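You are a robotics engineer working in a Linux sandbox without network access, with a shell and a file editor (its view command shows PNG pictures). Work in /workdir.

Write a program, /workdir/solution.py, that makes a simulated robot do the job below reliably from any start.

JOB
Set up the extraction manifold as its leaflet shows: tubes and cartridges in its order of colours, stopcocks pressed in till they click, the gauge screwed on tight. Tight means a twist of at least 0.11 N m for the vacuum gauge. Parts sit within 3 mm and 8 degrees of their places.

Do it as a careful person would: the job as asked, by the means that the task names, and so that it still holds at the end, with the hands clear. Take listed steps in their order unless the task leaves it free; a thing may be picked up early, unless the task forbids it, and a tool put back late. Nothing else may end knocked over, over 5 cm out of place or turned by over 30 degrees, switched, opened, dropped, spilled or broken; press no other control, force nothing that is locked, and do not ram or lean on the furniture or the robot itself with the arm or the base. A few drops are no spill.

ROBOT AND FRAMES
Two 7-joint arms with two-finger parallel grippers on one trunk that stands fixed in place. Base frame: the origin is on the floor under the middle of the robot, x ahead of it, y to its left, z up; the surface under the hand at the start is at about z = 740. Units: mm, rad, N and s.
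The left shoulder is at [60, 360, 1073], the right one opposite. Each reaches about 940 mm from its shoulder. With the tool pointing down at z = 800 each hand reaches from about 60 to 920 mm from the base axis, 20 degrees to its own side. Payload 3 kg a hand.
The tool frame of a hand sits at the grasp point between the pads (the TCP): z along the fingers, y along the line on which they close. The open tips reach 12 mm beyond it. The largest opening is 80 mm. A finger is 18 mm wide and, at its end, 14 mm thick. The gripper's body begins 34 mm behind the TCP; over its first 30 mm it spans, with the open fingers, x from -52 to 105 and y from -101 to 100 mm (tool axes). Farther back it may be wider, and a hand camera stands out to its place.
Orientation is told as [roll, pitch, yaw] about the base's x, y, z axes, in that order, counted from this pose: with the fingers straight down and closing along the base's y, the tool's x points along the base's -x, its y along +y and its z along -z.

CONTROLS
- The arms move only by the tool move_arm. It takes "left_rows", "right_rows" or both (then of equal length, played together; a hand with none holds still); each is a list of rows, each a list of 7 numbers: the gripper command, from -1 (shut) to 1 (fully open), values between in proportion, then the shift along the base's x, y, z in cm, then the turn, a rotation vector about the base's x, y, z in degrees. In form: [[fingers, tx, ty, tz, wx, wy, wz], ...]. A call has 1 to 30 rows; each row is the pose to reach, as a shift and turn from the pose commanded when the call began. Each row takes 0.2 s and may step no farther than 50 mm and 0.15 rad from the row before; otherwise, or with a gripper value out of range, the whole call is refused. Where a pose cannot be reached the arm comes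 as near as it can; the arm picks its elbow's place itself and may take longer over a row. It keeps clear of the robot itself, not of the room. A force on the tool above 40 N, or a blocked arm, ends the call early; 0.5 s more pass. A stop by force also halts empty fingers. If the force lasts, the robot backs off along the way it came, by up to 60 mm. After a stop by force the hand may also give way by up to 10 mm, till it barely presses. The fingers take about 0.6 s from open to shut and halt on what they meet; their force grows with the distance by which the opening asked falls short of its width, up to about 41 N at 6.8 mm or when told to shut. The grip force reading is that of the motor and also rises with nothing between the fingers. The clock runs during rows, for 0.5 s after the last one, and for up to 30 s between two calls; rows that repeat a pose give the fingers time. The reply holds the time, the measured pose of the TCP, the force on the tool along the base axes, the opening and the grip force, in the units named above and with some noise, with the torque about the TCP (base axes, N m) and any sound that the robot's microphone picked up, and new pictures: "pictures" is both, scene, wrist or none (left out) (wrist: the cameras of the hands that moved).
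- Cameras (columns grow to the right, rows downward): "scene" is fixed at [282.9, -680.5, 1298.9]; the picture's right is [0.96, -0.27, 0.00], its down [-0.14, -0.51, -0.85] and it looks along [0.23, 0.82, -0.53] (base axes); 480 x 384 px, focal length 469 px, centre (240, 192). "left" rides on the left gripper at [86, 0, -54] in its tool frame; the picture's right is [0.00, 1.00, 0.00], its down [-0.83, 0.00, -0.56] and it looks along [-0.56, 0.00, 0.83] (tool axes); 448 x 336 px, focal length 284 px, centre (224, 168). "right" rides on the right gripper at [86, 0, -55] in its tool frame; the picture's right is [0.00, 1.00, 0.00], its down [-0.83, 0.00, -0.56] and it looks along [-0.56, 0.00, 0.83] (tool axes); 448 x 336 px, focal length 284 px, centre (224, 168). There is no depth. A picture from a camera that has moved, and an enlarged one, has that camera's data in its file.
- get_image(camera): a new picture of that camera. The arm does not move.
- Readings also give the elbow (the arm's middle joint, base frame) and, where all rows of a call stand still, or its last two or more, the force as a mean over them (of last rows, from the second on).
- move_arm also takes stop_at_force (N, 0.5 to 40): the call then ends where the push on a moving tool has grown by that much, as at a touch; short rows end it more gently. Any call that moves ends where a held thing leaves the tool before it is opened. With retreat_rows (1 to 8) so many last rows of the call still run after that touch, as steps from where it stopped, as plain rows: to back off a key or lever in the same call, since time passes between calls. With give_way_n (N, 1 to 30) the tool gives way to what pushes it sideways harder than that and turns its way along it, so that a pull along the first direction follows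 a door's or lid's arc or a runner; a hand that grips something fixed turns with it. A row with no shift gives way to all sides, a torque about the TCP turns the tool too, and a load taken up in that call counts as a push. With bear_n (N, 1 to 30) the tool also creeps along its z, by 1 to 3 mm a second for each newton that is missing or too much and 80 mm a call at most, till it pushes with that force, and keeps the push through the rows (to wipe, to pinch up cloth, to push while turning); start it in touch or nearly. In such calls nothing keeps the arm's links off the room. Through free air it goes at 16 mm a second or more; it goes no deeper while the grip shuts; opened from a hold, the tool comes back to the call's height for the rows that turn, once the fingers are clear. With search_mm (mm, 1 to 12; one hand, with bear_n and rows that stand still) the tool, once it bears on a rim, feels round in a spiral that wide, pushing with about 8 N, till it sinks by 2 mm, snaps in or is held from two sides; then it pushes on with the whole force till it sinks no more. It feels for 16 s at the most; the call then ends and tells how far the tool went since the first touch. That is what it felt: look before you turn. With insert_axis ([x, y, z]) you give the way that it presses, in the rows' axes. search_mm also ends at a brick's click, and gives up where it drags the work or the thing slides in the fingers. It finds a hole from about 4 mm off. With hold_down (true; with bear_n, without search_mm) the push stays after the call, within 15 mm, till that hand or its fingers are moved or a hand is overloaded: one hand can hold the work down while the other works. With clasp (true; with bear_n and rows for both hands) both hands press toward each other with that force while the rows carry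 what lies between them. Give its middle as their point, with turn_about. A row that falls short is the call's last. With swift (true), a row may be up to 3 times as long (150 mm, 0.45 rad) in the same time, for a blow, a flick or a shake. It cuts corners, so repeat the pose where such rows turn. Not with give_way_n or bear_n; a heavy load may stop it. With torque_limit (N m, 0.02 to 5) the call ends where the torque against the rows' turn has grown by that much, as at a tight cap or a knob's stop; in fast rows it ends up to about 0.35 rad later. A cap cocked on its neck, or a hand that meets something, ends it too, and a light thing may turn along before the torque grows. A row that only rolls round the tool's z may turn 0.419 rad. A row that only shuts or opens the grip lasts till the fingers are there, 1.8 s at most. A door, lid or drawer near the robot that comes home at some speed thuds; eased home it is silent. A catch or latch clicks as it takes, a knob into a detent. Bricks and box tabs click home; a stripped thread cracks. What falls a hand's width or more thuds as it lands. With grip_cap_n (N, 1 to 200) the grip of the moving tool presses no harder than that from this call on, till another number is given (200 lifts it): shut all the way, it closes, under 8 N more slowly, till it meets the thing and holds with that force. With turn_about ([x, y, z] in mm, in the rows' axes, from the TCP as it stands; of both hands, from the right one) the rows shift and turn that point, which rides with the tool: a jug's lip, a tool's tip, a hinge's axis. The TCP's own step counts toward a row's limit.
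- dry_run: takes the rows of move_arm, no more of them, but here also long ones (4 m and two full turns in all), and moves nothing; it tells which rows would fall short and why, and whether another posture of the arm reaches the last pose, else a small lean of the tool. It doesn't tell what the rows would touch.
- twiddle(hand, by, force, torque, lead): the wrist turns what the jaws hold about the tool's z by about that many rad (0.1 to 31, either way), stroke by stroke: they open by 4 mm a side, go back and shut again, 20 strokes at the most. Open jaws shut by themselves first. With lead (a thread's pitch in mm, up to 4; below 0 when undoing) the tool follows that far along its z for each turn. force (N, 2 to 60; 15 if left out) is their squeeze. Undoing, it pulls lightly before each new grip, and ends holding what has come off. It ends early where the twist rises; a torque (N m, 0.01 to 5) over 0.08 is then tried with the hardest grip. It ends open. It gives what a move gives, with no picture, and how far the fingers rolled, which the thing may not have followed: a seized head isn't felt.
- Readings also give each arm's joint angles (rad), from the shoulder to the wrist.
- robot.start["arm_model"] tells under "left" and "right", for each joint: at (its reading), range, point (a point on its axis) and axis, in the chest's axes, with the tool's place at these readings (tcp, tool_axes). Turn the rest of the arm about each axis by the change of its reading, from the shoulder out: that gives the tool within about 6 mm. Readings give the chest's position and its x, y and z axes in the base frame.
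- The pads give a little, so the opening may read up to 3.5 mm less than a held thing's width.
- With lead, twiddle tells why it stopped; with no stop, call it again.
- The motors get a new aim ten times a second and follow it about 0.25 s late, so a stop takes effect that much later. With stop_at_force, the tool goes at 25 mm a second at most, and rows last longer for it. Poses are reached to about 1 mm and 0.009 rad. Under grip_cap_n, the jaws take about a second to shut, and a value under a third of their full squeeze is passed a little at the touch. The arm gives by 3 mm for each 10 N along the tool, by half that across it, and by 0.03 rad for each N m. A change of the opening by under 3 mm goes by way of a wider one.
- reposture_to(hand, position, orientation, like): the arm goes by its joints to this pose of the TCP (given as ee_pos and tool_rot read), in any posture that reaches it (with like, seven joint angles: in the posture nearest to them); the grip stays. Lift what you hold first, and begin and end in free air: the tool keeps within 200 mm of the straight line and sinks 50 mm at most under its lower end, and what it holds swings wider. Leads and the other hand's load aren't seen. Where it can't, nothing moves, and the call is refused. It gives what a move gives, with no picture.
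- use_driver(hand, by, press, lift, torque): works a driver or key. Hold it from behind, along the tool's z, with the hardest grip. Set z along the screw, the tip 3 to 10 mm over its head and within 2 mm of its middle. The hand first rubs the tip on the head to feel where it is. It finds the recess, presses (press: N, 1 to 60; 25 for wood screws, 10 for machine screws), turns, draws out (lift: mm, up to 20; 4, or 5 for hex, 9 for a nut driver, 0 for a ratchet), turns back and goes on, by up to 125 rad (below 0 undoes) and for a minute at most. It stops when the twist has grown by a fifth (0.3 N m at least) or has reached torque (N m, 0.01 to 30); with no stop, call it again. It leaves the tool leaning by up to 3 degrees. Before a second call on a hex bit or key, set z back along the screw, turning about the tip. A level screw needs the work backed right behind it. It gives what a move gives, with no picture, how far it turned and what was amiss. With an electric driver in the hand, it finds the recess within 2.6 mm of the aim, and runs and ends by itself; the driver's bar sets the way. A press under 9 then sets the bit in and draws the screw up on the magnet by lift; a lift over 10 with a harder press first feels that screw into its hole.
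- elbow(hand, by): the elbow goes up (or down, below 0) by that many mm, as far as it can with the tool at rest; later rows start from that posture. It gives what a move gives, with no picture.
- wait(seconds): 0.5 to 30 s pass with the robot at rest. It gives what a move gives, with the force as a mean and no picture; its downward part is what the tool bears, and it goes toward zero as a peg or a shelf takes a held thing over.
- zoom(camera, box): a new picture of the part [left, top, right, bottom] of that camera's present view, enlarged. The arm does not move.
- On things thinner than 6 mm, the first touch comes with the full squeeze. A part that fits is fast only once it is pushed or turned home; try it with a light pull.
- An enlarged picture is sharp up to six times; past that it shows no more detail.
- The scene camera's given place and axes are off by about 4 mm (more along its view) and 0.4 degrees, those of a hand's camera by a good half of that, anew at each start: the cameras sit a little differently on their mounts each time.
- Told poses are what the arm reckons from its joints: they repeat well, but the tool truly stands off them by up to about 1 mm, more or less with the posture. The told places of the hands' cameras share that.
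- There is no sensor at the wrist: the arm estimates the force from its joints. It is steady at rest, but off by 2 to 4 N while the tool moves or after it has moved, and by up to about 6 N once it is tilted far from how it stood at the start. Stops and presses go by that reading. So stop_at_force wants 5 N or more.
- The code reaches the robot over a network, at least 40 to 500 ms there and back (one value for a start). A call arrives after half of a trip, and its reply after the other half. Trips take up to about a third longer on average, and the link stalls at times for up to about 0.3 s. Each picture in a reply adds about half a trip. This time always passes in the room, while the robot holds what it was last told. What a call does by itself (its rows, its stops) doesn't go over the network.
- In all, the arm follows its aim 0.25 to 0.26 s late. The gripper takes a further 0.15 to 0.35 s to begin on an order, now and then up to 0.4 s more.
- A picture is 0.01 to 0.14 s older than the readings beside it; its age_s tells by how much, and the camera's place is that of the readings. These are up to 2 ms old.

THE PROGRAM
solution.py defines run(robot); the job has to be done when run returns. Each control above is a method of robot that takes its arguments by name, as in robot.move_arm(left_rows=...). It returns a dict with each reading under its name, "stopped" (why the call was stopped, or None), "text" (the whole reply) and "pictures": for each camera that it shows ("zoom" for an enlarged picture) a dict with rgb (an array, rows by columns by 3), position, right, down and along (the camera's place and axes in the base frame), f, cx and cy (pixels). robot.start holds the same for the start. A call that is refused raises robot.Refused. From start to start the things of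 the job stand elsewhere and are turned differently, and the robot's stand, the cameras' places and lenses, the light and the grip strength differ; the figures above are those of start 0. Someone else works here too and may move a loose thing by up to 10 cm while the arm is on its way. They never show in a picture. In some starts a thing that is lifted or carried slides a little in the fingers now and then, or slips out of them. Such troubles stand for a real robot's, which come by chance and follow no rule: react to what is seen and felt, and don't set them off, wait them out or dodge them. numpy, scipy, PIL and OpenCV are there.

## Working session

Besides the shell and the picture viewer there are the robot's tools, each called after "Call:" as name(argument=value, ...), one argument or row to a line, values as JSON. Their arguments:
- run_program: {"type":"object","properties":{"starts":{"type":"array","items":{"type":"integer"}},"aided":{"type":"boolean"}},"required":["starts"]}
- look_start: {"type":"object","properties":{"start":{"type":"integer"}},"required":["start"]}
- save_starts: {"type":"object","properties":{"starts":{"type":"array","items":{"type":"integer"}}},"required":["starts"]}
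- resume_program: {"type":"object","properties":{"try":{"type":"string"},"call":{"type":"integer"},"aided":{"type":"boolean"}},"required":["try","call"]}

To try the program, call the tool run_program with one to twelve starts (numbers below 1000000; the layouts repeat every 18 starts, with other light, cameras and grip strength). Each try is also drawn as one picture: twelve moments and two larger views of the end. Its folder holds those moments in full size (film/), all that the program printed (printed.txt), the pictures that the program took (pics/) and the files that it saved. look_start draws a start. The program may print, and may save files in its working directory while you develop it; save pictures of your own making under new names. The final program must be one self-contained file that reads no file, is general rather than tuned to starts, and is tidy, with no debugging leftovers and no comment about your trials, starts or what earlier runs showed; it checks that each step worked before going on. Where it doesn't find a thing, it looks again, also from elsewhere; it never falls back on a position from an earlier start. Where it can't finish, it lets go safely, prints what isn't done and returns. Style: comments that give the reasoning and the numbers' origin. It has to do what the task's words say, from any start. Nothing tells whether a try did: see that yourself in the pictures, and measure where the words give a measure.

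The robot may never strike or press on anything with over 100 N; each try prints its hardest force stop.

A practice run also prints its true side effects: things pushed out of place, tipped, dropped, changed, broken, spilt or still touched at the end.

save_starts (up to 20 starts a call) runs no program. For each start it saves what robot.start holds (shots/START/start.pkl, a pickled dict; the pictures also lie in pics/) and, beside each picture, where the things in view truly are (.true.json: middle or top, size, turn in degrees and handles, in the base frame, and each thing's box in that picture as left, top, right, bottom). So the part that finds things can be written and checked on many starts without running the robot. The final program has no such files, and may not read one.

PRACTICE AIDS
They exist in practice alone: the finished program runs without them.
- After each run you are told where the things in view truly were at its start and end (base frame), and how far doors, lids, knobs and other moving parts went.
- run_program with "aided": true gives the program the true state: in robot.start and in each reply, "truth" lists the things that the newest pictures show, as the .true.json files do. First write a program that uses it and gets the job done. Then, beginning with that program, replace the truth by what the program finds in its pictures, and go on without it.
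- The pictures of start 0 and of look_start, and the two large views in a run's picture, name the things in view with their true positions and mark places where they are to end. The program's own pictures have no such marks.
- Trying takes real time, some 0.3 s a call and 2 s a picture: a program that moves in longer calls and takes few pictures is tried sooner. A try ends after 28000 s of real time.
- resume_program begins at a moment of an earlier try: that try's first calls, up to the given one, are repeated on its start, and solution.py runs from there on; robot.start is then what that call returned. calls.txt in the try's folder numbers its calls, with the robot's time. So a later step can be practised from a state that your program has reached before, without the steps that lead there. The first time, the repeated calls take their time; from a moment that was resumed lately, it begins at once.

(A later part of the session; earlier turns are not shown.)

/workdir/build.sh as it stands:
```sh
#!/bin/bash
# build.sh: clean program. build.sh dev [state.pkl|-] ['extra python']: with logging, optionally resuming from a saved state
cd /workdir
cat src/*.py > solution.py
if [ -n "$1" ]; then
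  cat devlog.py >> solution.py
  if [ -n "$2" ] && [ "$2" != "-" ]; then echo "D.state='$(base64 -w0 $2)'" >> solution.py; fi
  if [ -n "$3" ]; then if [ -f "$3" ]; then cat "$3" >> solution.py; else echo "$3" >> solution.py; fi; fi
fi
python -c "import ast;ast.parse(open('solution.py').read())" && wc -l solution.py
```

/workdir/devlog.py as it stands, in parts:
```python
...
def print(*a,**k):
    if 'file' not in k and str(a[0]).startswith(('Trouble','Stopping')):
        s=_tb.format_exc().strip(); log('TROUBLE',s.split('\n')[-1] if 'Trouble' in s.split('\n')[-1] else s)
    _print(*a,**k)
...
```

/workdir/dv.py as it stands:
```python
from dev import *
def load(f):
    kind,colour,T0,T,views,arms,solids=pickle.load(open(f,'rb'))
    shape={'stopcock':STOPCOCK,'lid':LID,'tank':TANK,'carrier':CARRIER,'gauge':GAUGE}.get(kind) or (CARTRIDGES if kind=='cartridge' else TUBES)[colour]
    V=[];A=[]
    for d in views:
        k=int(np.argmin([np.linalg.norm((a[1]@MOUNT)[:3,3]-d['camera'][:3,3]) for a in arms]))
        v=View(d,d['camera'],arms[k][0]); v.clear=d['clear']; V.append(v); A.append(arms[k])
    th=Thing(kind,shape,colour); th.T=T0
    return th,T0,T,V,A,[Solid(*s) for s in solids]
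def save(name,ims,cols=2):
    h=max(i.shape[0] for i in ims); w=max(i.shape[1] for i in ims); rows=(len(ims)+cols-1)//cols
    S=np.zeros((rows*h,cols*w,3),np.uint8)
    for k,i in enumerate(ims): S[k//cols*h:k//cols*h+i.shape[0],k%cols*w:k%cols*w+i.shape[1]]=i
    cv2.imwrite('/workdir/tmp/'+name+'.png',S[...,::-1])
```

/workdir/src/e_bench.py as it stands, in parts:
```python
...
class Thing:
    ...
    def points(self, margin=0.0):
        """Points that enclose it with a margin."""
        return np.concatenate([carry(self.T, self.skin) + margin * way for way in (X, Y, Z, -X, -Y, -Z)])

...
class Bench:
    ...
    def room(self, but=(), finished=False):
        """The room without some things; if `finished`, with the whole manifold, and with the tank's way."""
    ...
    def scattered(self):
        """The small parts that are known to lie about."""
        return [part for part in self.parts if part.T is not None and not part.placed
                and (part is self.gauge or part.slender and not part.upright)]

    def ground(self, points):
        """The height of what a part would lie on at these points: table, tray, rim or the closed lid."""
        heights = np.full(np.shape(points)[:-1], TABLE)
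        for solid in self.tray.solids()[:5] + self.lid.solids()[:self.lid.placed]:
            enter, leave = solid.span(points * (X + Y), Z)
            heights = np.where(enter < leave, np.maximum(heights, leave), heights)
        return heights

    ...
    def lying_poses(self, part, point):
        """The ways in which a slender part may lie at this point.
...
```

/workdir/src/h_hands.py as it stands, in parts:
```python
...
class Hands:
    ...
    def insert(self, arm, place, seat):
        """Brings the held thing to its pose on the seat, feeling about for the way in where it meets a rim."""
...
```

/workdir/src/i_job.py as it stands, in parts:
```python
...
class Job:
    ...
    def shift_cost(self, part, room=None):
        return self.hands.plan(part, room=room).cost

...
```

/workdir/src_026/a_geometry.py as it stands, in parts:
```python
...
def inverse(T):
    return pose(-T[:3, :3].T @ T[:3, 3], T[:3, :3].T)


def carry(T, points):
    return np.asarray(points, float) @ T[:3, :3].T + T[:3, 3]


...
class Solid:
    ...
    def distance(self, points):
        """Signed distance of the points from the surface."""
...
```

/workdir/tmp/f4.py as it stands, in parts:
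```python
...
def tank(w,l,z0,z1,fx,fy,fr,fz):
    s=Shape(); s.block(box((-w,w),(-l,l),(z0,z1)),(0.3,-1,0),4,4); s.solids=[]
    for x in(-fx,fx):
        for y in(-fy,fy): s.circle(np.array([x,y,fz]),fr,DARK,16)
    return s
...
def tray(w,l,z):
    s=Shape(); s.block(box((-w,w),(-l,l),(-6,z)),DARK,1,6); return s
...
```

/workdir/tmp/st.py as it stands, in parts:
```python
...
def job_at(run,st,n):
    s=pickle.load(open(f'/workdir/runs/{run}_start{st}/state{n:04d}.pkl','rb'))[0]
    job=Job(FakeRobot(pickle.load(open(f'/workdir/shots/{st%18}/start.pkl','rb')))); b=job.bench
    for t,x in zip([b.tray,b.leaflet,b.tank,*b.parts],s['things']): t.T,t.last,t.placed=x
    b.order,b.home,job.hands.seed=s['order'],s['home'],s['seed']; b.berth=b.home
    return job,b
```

```bash
cd /workdir; cat tmp/st.py; cat dev.py | head -60; cat sim.py | head -80; cat tmp/simall.sh; grep STEP runs/025_start55/log.txt | cut -c1-70
```

```text
import sys; sys.path.insert(0,'/workdir')
from dv import *
def job_at(run,st,n):
    s=pickle.load(open(f'/workdir/runs/{run}_start{st}/state{n:04d}.pkl','rb'))[0]
    job=Job(FakeRobot(pickle.load(open(f'/workdir/shots/{st%18}/start.pkl','rb')))); b=job.bench
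    for t,x in zip([b.tray,b.leaflet,b.tank,*b.parts],s['things']): t.T,t.last,t.placed=x
    b.order,b.home,job.hands.seed=s['order'],s['home'],s['seed']; b.berth=b.home
    return job,b
"""Development helpers: load src modules into one namespace."""
import glob, pickle, sys, json, time
for f in sorted(glob.glob('/workdir/src/*.py')): exec(compile(open(f).read(),f,'exec'))
from meas import sheet, ld
np.set_printoptions(suppress=True,precision=2,linewidth=170)
NOM=pose((86,0,-54.5),np.array([[0,1,0],[-.8268,0,-.5625],[-.5625,0,.8268]]).T)
NOM[:3,:3]=Rotation.from_matrix(NOM[:3,:3]).as_matrix()
def told(s,h): return pose(s[h+'_ee_pos'],Rotation.from_euler('xyz',s[h+'_tool_rot']).as_matrix()@DOWN)
def which(c,s): return min(['left','right'],key=lambda h:np.linalg.norm(np.array(s[h+'_ee_pos'])-c['position']))
def draw(view,items,scale=1,screens=()):
    im=cv2.resize(view.rgb,None,fx=scale,fy=scale,interpolation=cv2.INTER_CUBIC)
    for sh,T in items:
        e=sh.outline(carry(inverse(T),view.eye)); P=carry(T,e[:,0]); P=P[view.shows(P,screens)]
        for u in view.pixels(P)*scale-.5: cv2.circle(im,tuple(int(x*16) for x in u),14,(255,0,255),-1,cv2.LINE_AA,4)
    return im
def show(T): return f"{T[:3,3].round(2)} r{np.degrees(rotvec(T[:3,:3])).round(2)}"
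def _pads(gap,yb=9.72,x=8.75,zt=12.0,zr=-5.4,rho=4.0,yr=8.4):
    s=Shape()
    for k in (-1,1):
        y=lambda d:k*(gap/2+d)
        s.line((x,y(yb),-5),(x,y(yb),7),-k*Y,DARK,step=.6)
        m=unit([66,0,80])
        s.line(np.array([x-rho,y(2.5),zt-rho])+rho*m,np.array([x-rho,y(9),zt-rho])+rho*m,-Z,DARK,step=.5)
        s.line((-x,y(2),zr),(-x,y(7.5),zr),Z,DARK,step=.5)
        s.line((-7.5,y(yr),zr),(7.5,y(yr),zr),-k*Y,DARK,step=1)
    return s
def mounts(i):
    s=pickle.load(open(f'/workdir/shots/{i}/start.pkl','rb')); M={}
    for h in ['right','left']:
        c=s['pictures'][h]
        T,q=fit(_pads(s[h+'_finger_gap']),pose(),[View(c,NOM,np.percentile(c['rgb'],95)*np.ones(3))],7,(3,3,3,.25,.25,.25),pivot=NOM[:3,3],rounds=4)
        M[h]=inverse(T)@NOM
    return M
def vw(run,n,M,white=(210,210,210)):
    c,s=ld(run,n); h=which(c,s); return View(c,told(s,h)@M[h],white)
def asview(d,M=None,white=(210,210,210)):
    cam=d['tool']@M[d['hand']] if M else d['camera']
    v=View(d,cam,white,[Solid(*s) for s in d.get('screens',())]); v.hand=d.get('hand')
    if 'clear' in d: v.clear=d['clear']
    return v
def survey(i):
    f=[g for r in ('009','010','011') for g in glob.glob(f'/workdir/runs/{r}_start{i}/log.pkl')][0]
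    log=pickle.load(open(f,'rb'))[0]; M={}
    for h in ['left','right']:
        d=log['views']['fing'+h]
        T,q=fit(_pads(d['gap']),pose(),[View(d,NOM,np.percentile(d['rgb'],95)*np.ones(3))],7,(3,3,3,.25,.25,.25),pivot=NOM[:3,3],rounds=4)
        M[h]=inverse(T)@NOM
    log['M']=M
    log['V']={n:asview(d,M) for n,d in log['views'].items()}
    log['things']=lambda n:[t for t in log['truth'].values() if n in t['name']]
    return log
def survey2(i):
    s=survey(i); b=pickle.load(open(f'/workdir/tmp/big{i}.pkl','rb')); s.update(b); W={}
    P=np.concatenate([carry(b['tray'],[(-35+dx,-261+y,30) for dx in(-12,0,12) for y in(-42,0,42)]),carry(b['lid'],[(x,y,17.5) for x in(-30,30) for y in(-80,-50,50,80)])])
    for h,n in(('left','overL'),('right','overR')):
        v=s['V'][n]; W[h]=np.median(sample(v.rgb,v.pixels(P[v.shows(P)])),0)
    s['W']=W; s['V']={n:asview(d,s['M'],W[d['hand']]) for n,d in s['views'].items()}
    return s
def screens_of(s):
    K=s['tray']
"""Kinematic dry run of the job's planning with perfect sight. usage: sim.py layouts... (>=100: random layout)"""
import sys; sys.path.insert(0,'/workdir')
from dev import *
import traceback
class Rob(FakeRobot):
    class Refused(Exception): pass
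    def twiddle(s,**k): return None
S=type('S',(),{})
def move(self,*goals,step=45.,opening=None,hold=0,**o):
    if opening is not None: self.opening=min(opening,80); self.gap=self.opening if opening>0 else S.shut
    last=self.tool; room=None
    for g in goals:
        S.t+=.2*(int(max(np.linalg.norm((g-last)[:3,3])/step,np.linalg.norm(rotvec(g[:3,:3]@last[:3,:3].T))/.135))+1); last=g
        j,m=self.solve([g],self.joints)
        if m[0]<0: j,m=self.solve([g]); S.notes.append(f'IK!{sys._getframe(1).f_code.co_name}{g[:3,3].round()}{g[:3,2].round(1)}' if m[0]<0 else 'ik')
        self.joints=j[0]
    S.t+=.8+.2*hold; self.tool=goals[-1]
    if self.load: self.load.T=self.tool@self.grip
Arm.move=move
def swing(self,g,j): self.tool,self.joints=g,j; S.notes.append('swing'); S.t+=3
Arm.swing=swing; Arm.lift_elbow=lambda s:None
_glide=Mover.glide
def glide(s,a,g,o=None):
    T=a.tool; r=_glide(s,a,g,o)
    if not r: S.notes.append(f'noroute{a.name[0]}{T[:3,3].round()}{T[:3,2].round(1)}->{g[:3,3].round()}{g[:3,2].round(1)}')
    return r
Mover.glide=glide
pass; Arm.look=lambda s,p=None:None; Hands.lower=(lambda f:lambda s,a,p,force,step:None if force==20 else f(s,a,p,force,step))(Hands.lower)
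_note=Arm.note
def note(s,r):
    if r is None: s.reply={'stopped':'rose to the torque'}
    else: _note(s,r)
Arm.note=note
Eyes.survey=lambda s:None; Eyes.measure=lambda s,t,v,a=0:True; Eyes.measure_grip=lambda s,a,b=None:True; Job.unclicked=lambda s:0
def locate(s,part,v,p):
    yaw=heading(part.T[:3,2]); c=list(s.bench.lying_poses(part,p))
    part.T=min(c,key=lambda T:np.linalg.norm(T[:3,:3]-part.T[:3,:3])); return True
Eyes.locate=locate
_plan=Hands.plan
def plan(s,thing,seat=None,arm=None,room=None):
    p=_plan(s,thing,seat,arm,room)
    if arm and p.arm:
        S.shut=p.grasp.shut[0]; stand=thing.slender and not thing.upright and seat
        if thing.kind in('tank','gauge') or p.cost>3 or (thing.slender and not thing.upright): S.notes.append(f"{'~' if seat is None else ''}{thing.kind[0] if thing.slender else thing.kind[:4]}{arm.name[0].upper()}{p.cost:.0f}")
    return p
Hands.plan=plan
_drag=Hands.drag
def drag(s,p):
    S.notes.append(f'DRAG{(p-S.b.home)[:2,3].round()}'); _drag(s,p)
Hands.drag=drag
_print=print
def print(*a,**k):
    if str(a[0]).startswith('Trouble'):
        fr=traceback.extract_tb(sys.exc_info()[2]); S.notes.append('!!'+str(a[0])[9:]+'<'+'/'.join(f.name for f in fr[1:])+'>'+str([(p.name[:3],*map(int,(p.middle-S.b.tray.T[:3,3])[:2]),round(heading(p.T[:3,2]))) for p in S.b.scattered()]).replace(' ',''))
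    else: _print(*a,**k)
def scatter(b,rnd):
    P=b.stopcocks+b.cartridges
    for p in P+[b.gauge]: p.T=None
    while True:
        q=carry(b.tray.T,(rnd.uniform(-225,-60),rnd.uniform(-350,200),0)); q[2]=b.ground(q); b.gauge.T=pose(q)
        if b.level(b.gauge.points()) and min(s.distance(b.gauge.points()).min() for s in b.room([b.gauge]).solids)>5: break
    for p in P:
        while True:
            q=carry(b.tray.T,(rnd.uniform(-235,150),rnd.uniform(-470,110),0)); q[2]=b.ground(q)
            c=list(b.lying_poses(p,q)); p.T=c[rnd.integers(len(c))]
            if min(s.distance(p.points()).min() for s in b.room([p]).solids)>3: break
for i in map(int,sys.argv[1:]):
    b,A,s=fake(i%18); t0=time.time(); job=Job(Rob(s['start'])); S.notes=[]; S.t=0
    if i>=100: scatter(b,np.random.default_rng(i))
    for x in (job,job.mover,job.eyes,job.hands): x.bench=b
    S.b=b; b.order=list(COLOURS); b.home=b.berth=b.tank.T
    try: job.do(); job.withdraw(); r='ok'
    except Trouble as e: r='FAIL '+str(e)+' '+str([(p.name,(p.middle-b.tray.T[:3,3])[:2].round(),round(heading(p.T[:3,2]))) for p in b.scattered()])
    except Exception: r=traceback.format_exc()
    print(i,b.tray.T[:2,3].round(),r,f'cpu {time.time()-t0:.0f} t {S.t:.0f}',*S.notes,flush=True)
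cd /workdir; export OMP_NUM_THREADS=1
python sim.py 2 3 15 17 5 4 1 6 7 > tmp/simA.txt 2>&1 &
python sim.py 8 14 16 0 9 10 11 12 13 > tmp/simB.txt 2>&1 &
[29 73s] STEP sink_carrier state28 cpu 41 pics 19
[51 122s] STEP stand_tube red 69.0 state50 cpu 44 pics 24
[69 159s] STEP stand_tube yellow 29.0 state68 cpu 47 pics 28
[87 196s] STEP stand_tube green -29.0 state86 cpu 50 pics 32
[105 233s] STEP stand_tube blue -69.0 state104 cpu 52 pics 36
[122 262s] STEP close_lid state121 cpu 61 pics 40
[140 300s] STEP press_stopcock 29.0 state139 cpu 63 pics 44
[177 372s] STEP press_stopcock -29.0 state176 cpu 73 pics 51
[227 487s] STEP press_stopcock 69.0 state226 cpu 96 pics 60
[276 597s] STEP press_stopcock -69.0 state275 cpu 115 pics 69
[324 696s] STEP plug_cartridge yellow 29.0 state323 cpu 135 pics 78
[357 784s] STEP plug_cartridge green -29.0 state356 cpu 163 pics 84
[376 838s] STEP plug_cartridge red 69.0 state375 cpu 173 pics 88
[396 891s] STEP plug_cartridge blue -69.0 state395 cpu 184 pics 92
[430 996s] STEP click_again state429 cpu 226 pics 98
[430 996s] STEP set_gauge state429 cpu 226 pics 98
[462 1057s] STEP tighten_gauge state461 cpu 231 pics 104
```

```bash
cd /workdir; cat src/a_geometry.py; sed -n 1,281p src/b_fitting.py | grep -nE "^def |^class |    def "
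```

```text
import itertools
import re

import cv2
import numpy as np
from scipy.ndimage import maximum_filter1d
from scipy.spatial.transform import Rotation

# --------------------------------------------------------------------------------------------------
# Geometry. A pose is a 4 x 4 matrix; lengths are in mm, angles in degrees unless a name says rad.
# --------------------------------------------------------------------------------------------------

X, Y, Z = np.eye(3)
DOWN = np.diag([-1.0, 1.0, -1.0])       # the tool's axes when roll, pitch and yaw read zero


def unit(v):
    v = np.asarray(v, float)
    return v / np.maximum(np.linalg.norm(v, axis=-1, keepdims=True), 1e-12)


def about(axis, degrees):
    return Rotation.from_rotvec(unit(axis) * np.radians(degrees)).as_matrix()


def rotvec(R):
    return Rotation.from_matrix(R).as_rotvec()


def pose(p=(0, 0, 0), R=None):
    T = np.eye(4)
    T[:3, 3] = p
    if R is not None:
        T[:3, :3] = R
    return T


def inverse(T):
    return pose(-T[:3, :3].T @ T[:3, 3], T[:3, :3].T)


def carry(T, points):
    return np.asarray(points, float) @ T[:3, :3].T + T[:3, 3]


def shifted(T, shift):
    return pose(T[:3, 3] + shift, T[:3, :3])


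def apart(A, B):
    """How far two poses are from each other, in mm; a degree counts as 2 mm."""
    turn = np.degrees(np.linalg.norm(rotvec(A[:3, :3] @ B[:3, :3].T)))
    return max(np.linalg.norm(A[:3, 3] - B[:3, 3]), 2 * turn)


def axes(z, x):
    """Right-handed axes with this z, and with x as near to the given one as can be."""
    z = unit(z)
    y = unit(np.cross(z, x))
    return np.column_stack([np.cross(y, z), y, z])


def heading(v):
    return np.degrees(np.arctan2(v[1], v[0]))


def angle(a, b):
    return np.degrees(np.arccos(np.clip(unit(a) @ unit(b), -1, 1)))


def wrapped(degrees, period=360):
    return (degrees + period / 2) % period - period / 2


class Solid:
    """A box, or (if round) a cylinder along its own z."""

    def __init__(self, T, half, round_=False):
        self.T, self.half, self.round = T, np.asarray(half, float), round_

    def at(self, T):
        return Solid(T @ self.T, self.half, self.round)

    def distance(self, points):
        """Signed distance of the points from the surface."""
        q = np.abs((points - self.T[:3, 3]) @ self.T[:3, :3])
        if self.round:
            d = np.stack([np.hypot(q[..., 0], q[..., 1]) - self.half[0], q[..., 2] - self.half[2]], -1)
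        else:
            d = q - self.half
        return np.sqrt((np.maximum(d, 0) ** 2).sum(-1)) + np.minimum(d.max(-1), 0)

    def grown(self, margin):
        return Solid(self.T, np.maximum(self.half + margin, 0.01), self.round)

    def span(self, starts, ways):
        """At which multiples of their ways lines enter and leave the solid; a miss leaves first."""
        o, d = (starts - self.T[:3, 3]) @ self.T[:3, :3], ways @ self.T[:3, :3]
        d = np.where(np.abs(d) < 1e-6, 1e-6, d)
        a, b = (-self.half - o) / d, (self.half - o) / d
        enter, leave = np.minimum(a, b).max(-1), np.maximum(a, b).min(-1)
        if self.round:
            dd, od, oo = ((u[..., :2] * v[..., :2]).sum(-1) for u, v in ((d, d), (o, d), (o, o)))
            root = np.sqrt(np.maximum(od ** 2 - dd * (oo - self.half[0] ** 2), 0))
            enter, leave = np.maximum(enter, (-od - root) / dd), np.minimum(leave, (-od + root) / dd)
        return enter, leave

    def hides(self, eye, points):
        enter, leave = self.span(eye, points - eye)
        return (enter < leave) & (enter < 1) & (leave > 0)

    def skin(self, step):
        """Points on the surface, at most `step` apart."""
        ticks = [np.linspace(-h, h, int(np.ceil(2 * h / step)) + 1) for h in self.half]
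        if self.round:
            r = self.half[0]
            t = np.linspace(0, 2 * np.pi, max(8, int(np.ceil(2 * np.pi * r / step))), endpoint=False)
            points = [(r * np.cos(a), r * np.sin(a), z) for a in t for z in ticks[2]]
            points += [(0, 0, -self.half[2]), (0, 0, self.half[2])]
        else:
            points = np.array(list(itertools.product(*ticks)))
            points = points[(np.abs(points) > self.half - 1e-6).any(1)]
        return carry(self.T, points)


def box(x, y, z):
    """The box that spans these three ranges."""
    spans = np.array([x, y, z], float)
    return Solid(pose(spans.mean(1)), np.abs(spans[:, 1] - spans[:, 0]) / 2)


def rod(start, end, radius):
    start, end = np.asarray(start, float), np.asarray(end, float)
    way = unit(end - start)
    R = axes(way, X if abs(way[0]) < 0.9 else Y)
    return Solid(pose((start + end) / 2, R), (radius, radius, np.linalg.norm(end - start) / 2), True)


def riding(poses, points):
    """The same points carried by each of the poses: poses by points by 3."""
    return points @ poses[:, :3, :3].transpose(0, 2, 1) + poses[:, None, :3, 3]


class Relief:
    """How high the solids stand over each square mm of the table.

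    The hand comes down on things from straight above, so whatever is over the relief is also free
    all the way up.
    """
    CORNER, SIZE = np.array([0, -1000]), np.array([1200, 2000])

    def __init__(self, solids, floor):
        self.heights = np.full(self.SIZE, floor, np.float32)
        for solid in solids:
            corners = carry(solid.T, solid.half * list(itertools.product((-1, 1), repeat=3)))
            (x0, y0), (x1, y1) = self.cells(corners.min(0)), self.cells(corners.max(0)) + 1
            grid = np.moveaxis(np.mgrid[x0:x1, y0:y1, :1], 0, -1)[:, :, 0] + (*self.CORNER + 0.5, 0)
            enter, leave = solid.span(grid, Z)
            patch = self.heights[x0:x1, y0:y1]
            np.maximum(patch, np.where(enter < leave, leave, floor), out=patch)

    def cells(self, points):
        return np.clip((points[..., :2] - self.CORNER).astype(int), 0, self.SIZE - 1)

    def under(self, points):
        cells = self.cells(points)
        return self.heights[cells[..., 0], cells[..., 1]]

    def rise(self, poses, points):
        """How far each pose would have to rise for the points that ride on it to be clear."""
        poses = np.reshape(poses, (-1, 4, 4))
        lots = (riding(poses[k:k + 200], points) for k in range(0, len(poses), 200))
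        return np.concatenate([np.zeros(0)] + [(self.under(lot) - lot[..., 2]).max(1) for lot in lots])
11:def sample(image, pixels):
20:def tones(rgb):
31:def contrast(fall, change):
37:class View:
40:    def __init__(self, picture, camera, white, covers=()):
50:    def depth(self, points):
53:    def pixels(self, points):
57:    def point(self, pixels, height):
62:    def scale(self, height):
66:    def shows(self, points, screens=()):
75:    def at(self, points):
78:    def across(self, points, tangents, inward):
87:class Shape:
90:    def __init__(self):
93:    def line(self, start, end, inward, change, face=(0, 0, 0), step=2.0):
100:    def polygon(self, corners, change, face=Z, step=2.0):
107:    def circle(self, centre, radius, change, count=24):
113:    def band(self, z, radius, inward, change, count=32):
119:    def block(self, solid, change, bevel=0.0, step=2.0):
123:    def barrel(self, low, high, radius, change, ends=(True, True), step=1.5):
128:    def outline(self, eye):
132:        def add(points, tangents, inward, change):
173:class Trace:
176:    def __init__(self, shape, T, view, reach, screens=()):
197:    def moved(self, points):
201:    def pull(self, moved, width):
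210:def nudged(T, step, pivot):
216:def fit(shape, guess, views, reach, spread, basis=np.eye(3), screens=(), pivot=(0, 0, 0), rounds=3):
248:def search(shape, guesses, views, span, step):
258:    def scores(T, places, most):
```

```bash
cd /workdir; cat > tmp/t50.py <<'E'
import sys; sys.path.insert(0,'/workdir/tmp')
from st import *
kind=sys.argv[1]; job,b=job_at('025',55,int(sys.argv[2]))
for p in b.scattered(): p.T=None
part=[p for p in (b.stopcocks if kind=='stopcock' else b.cartridges) if not p.placed][0]
rnd=np.random.default_rng(0); out={}
print('tray',b.tray.T[:3,3],'tank',carry(inverse(b.tray.T),b.tank.T[:3,3]),'leaflet',carry(inverse(b.tray.T),b.leaflet.T[:3,3]))
for x in range(140,-161,-15):
    row=''
    for y in range(150,-361,-15):
        q=carry(b.tray.T,(x,y,0)); q[2]=b.ground(q); c=list(b.lying_poses(part,q)); ok=False
        for k in rnd.permutation(len(c))[:8]:
            part.T=c[k]
            if min(s.distance(part.points()).min() for s in b.room([part]).solids)>0.3 and not (abs(x)<44 and abs(y)<98): ok=True; break
        if not ok: row+=' #'; continue
        cost=job.shift_cost(part); row+=' X' if cost==np.inf else ' +' if cost>12 else ' o' if cost>6 else ' .'
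    print(f'{x:4d}',row,flush=True)
E
export OMP_NUM_THREADS=1; nohup python tmp/t50.py stopcock 275 > tmp/mapS.txt 2>&1 &
nohup python tmp/t50.py cartridge 395 > tmp/mapC.txt 2>&1 &
sleep 45; cat tmp/mapS.txt tmp/mapC.txt; ./build.sh dev; cp -r src src_029
```

```text
2360 solution.py
```

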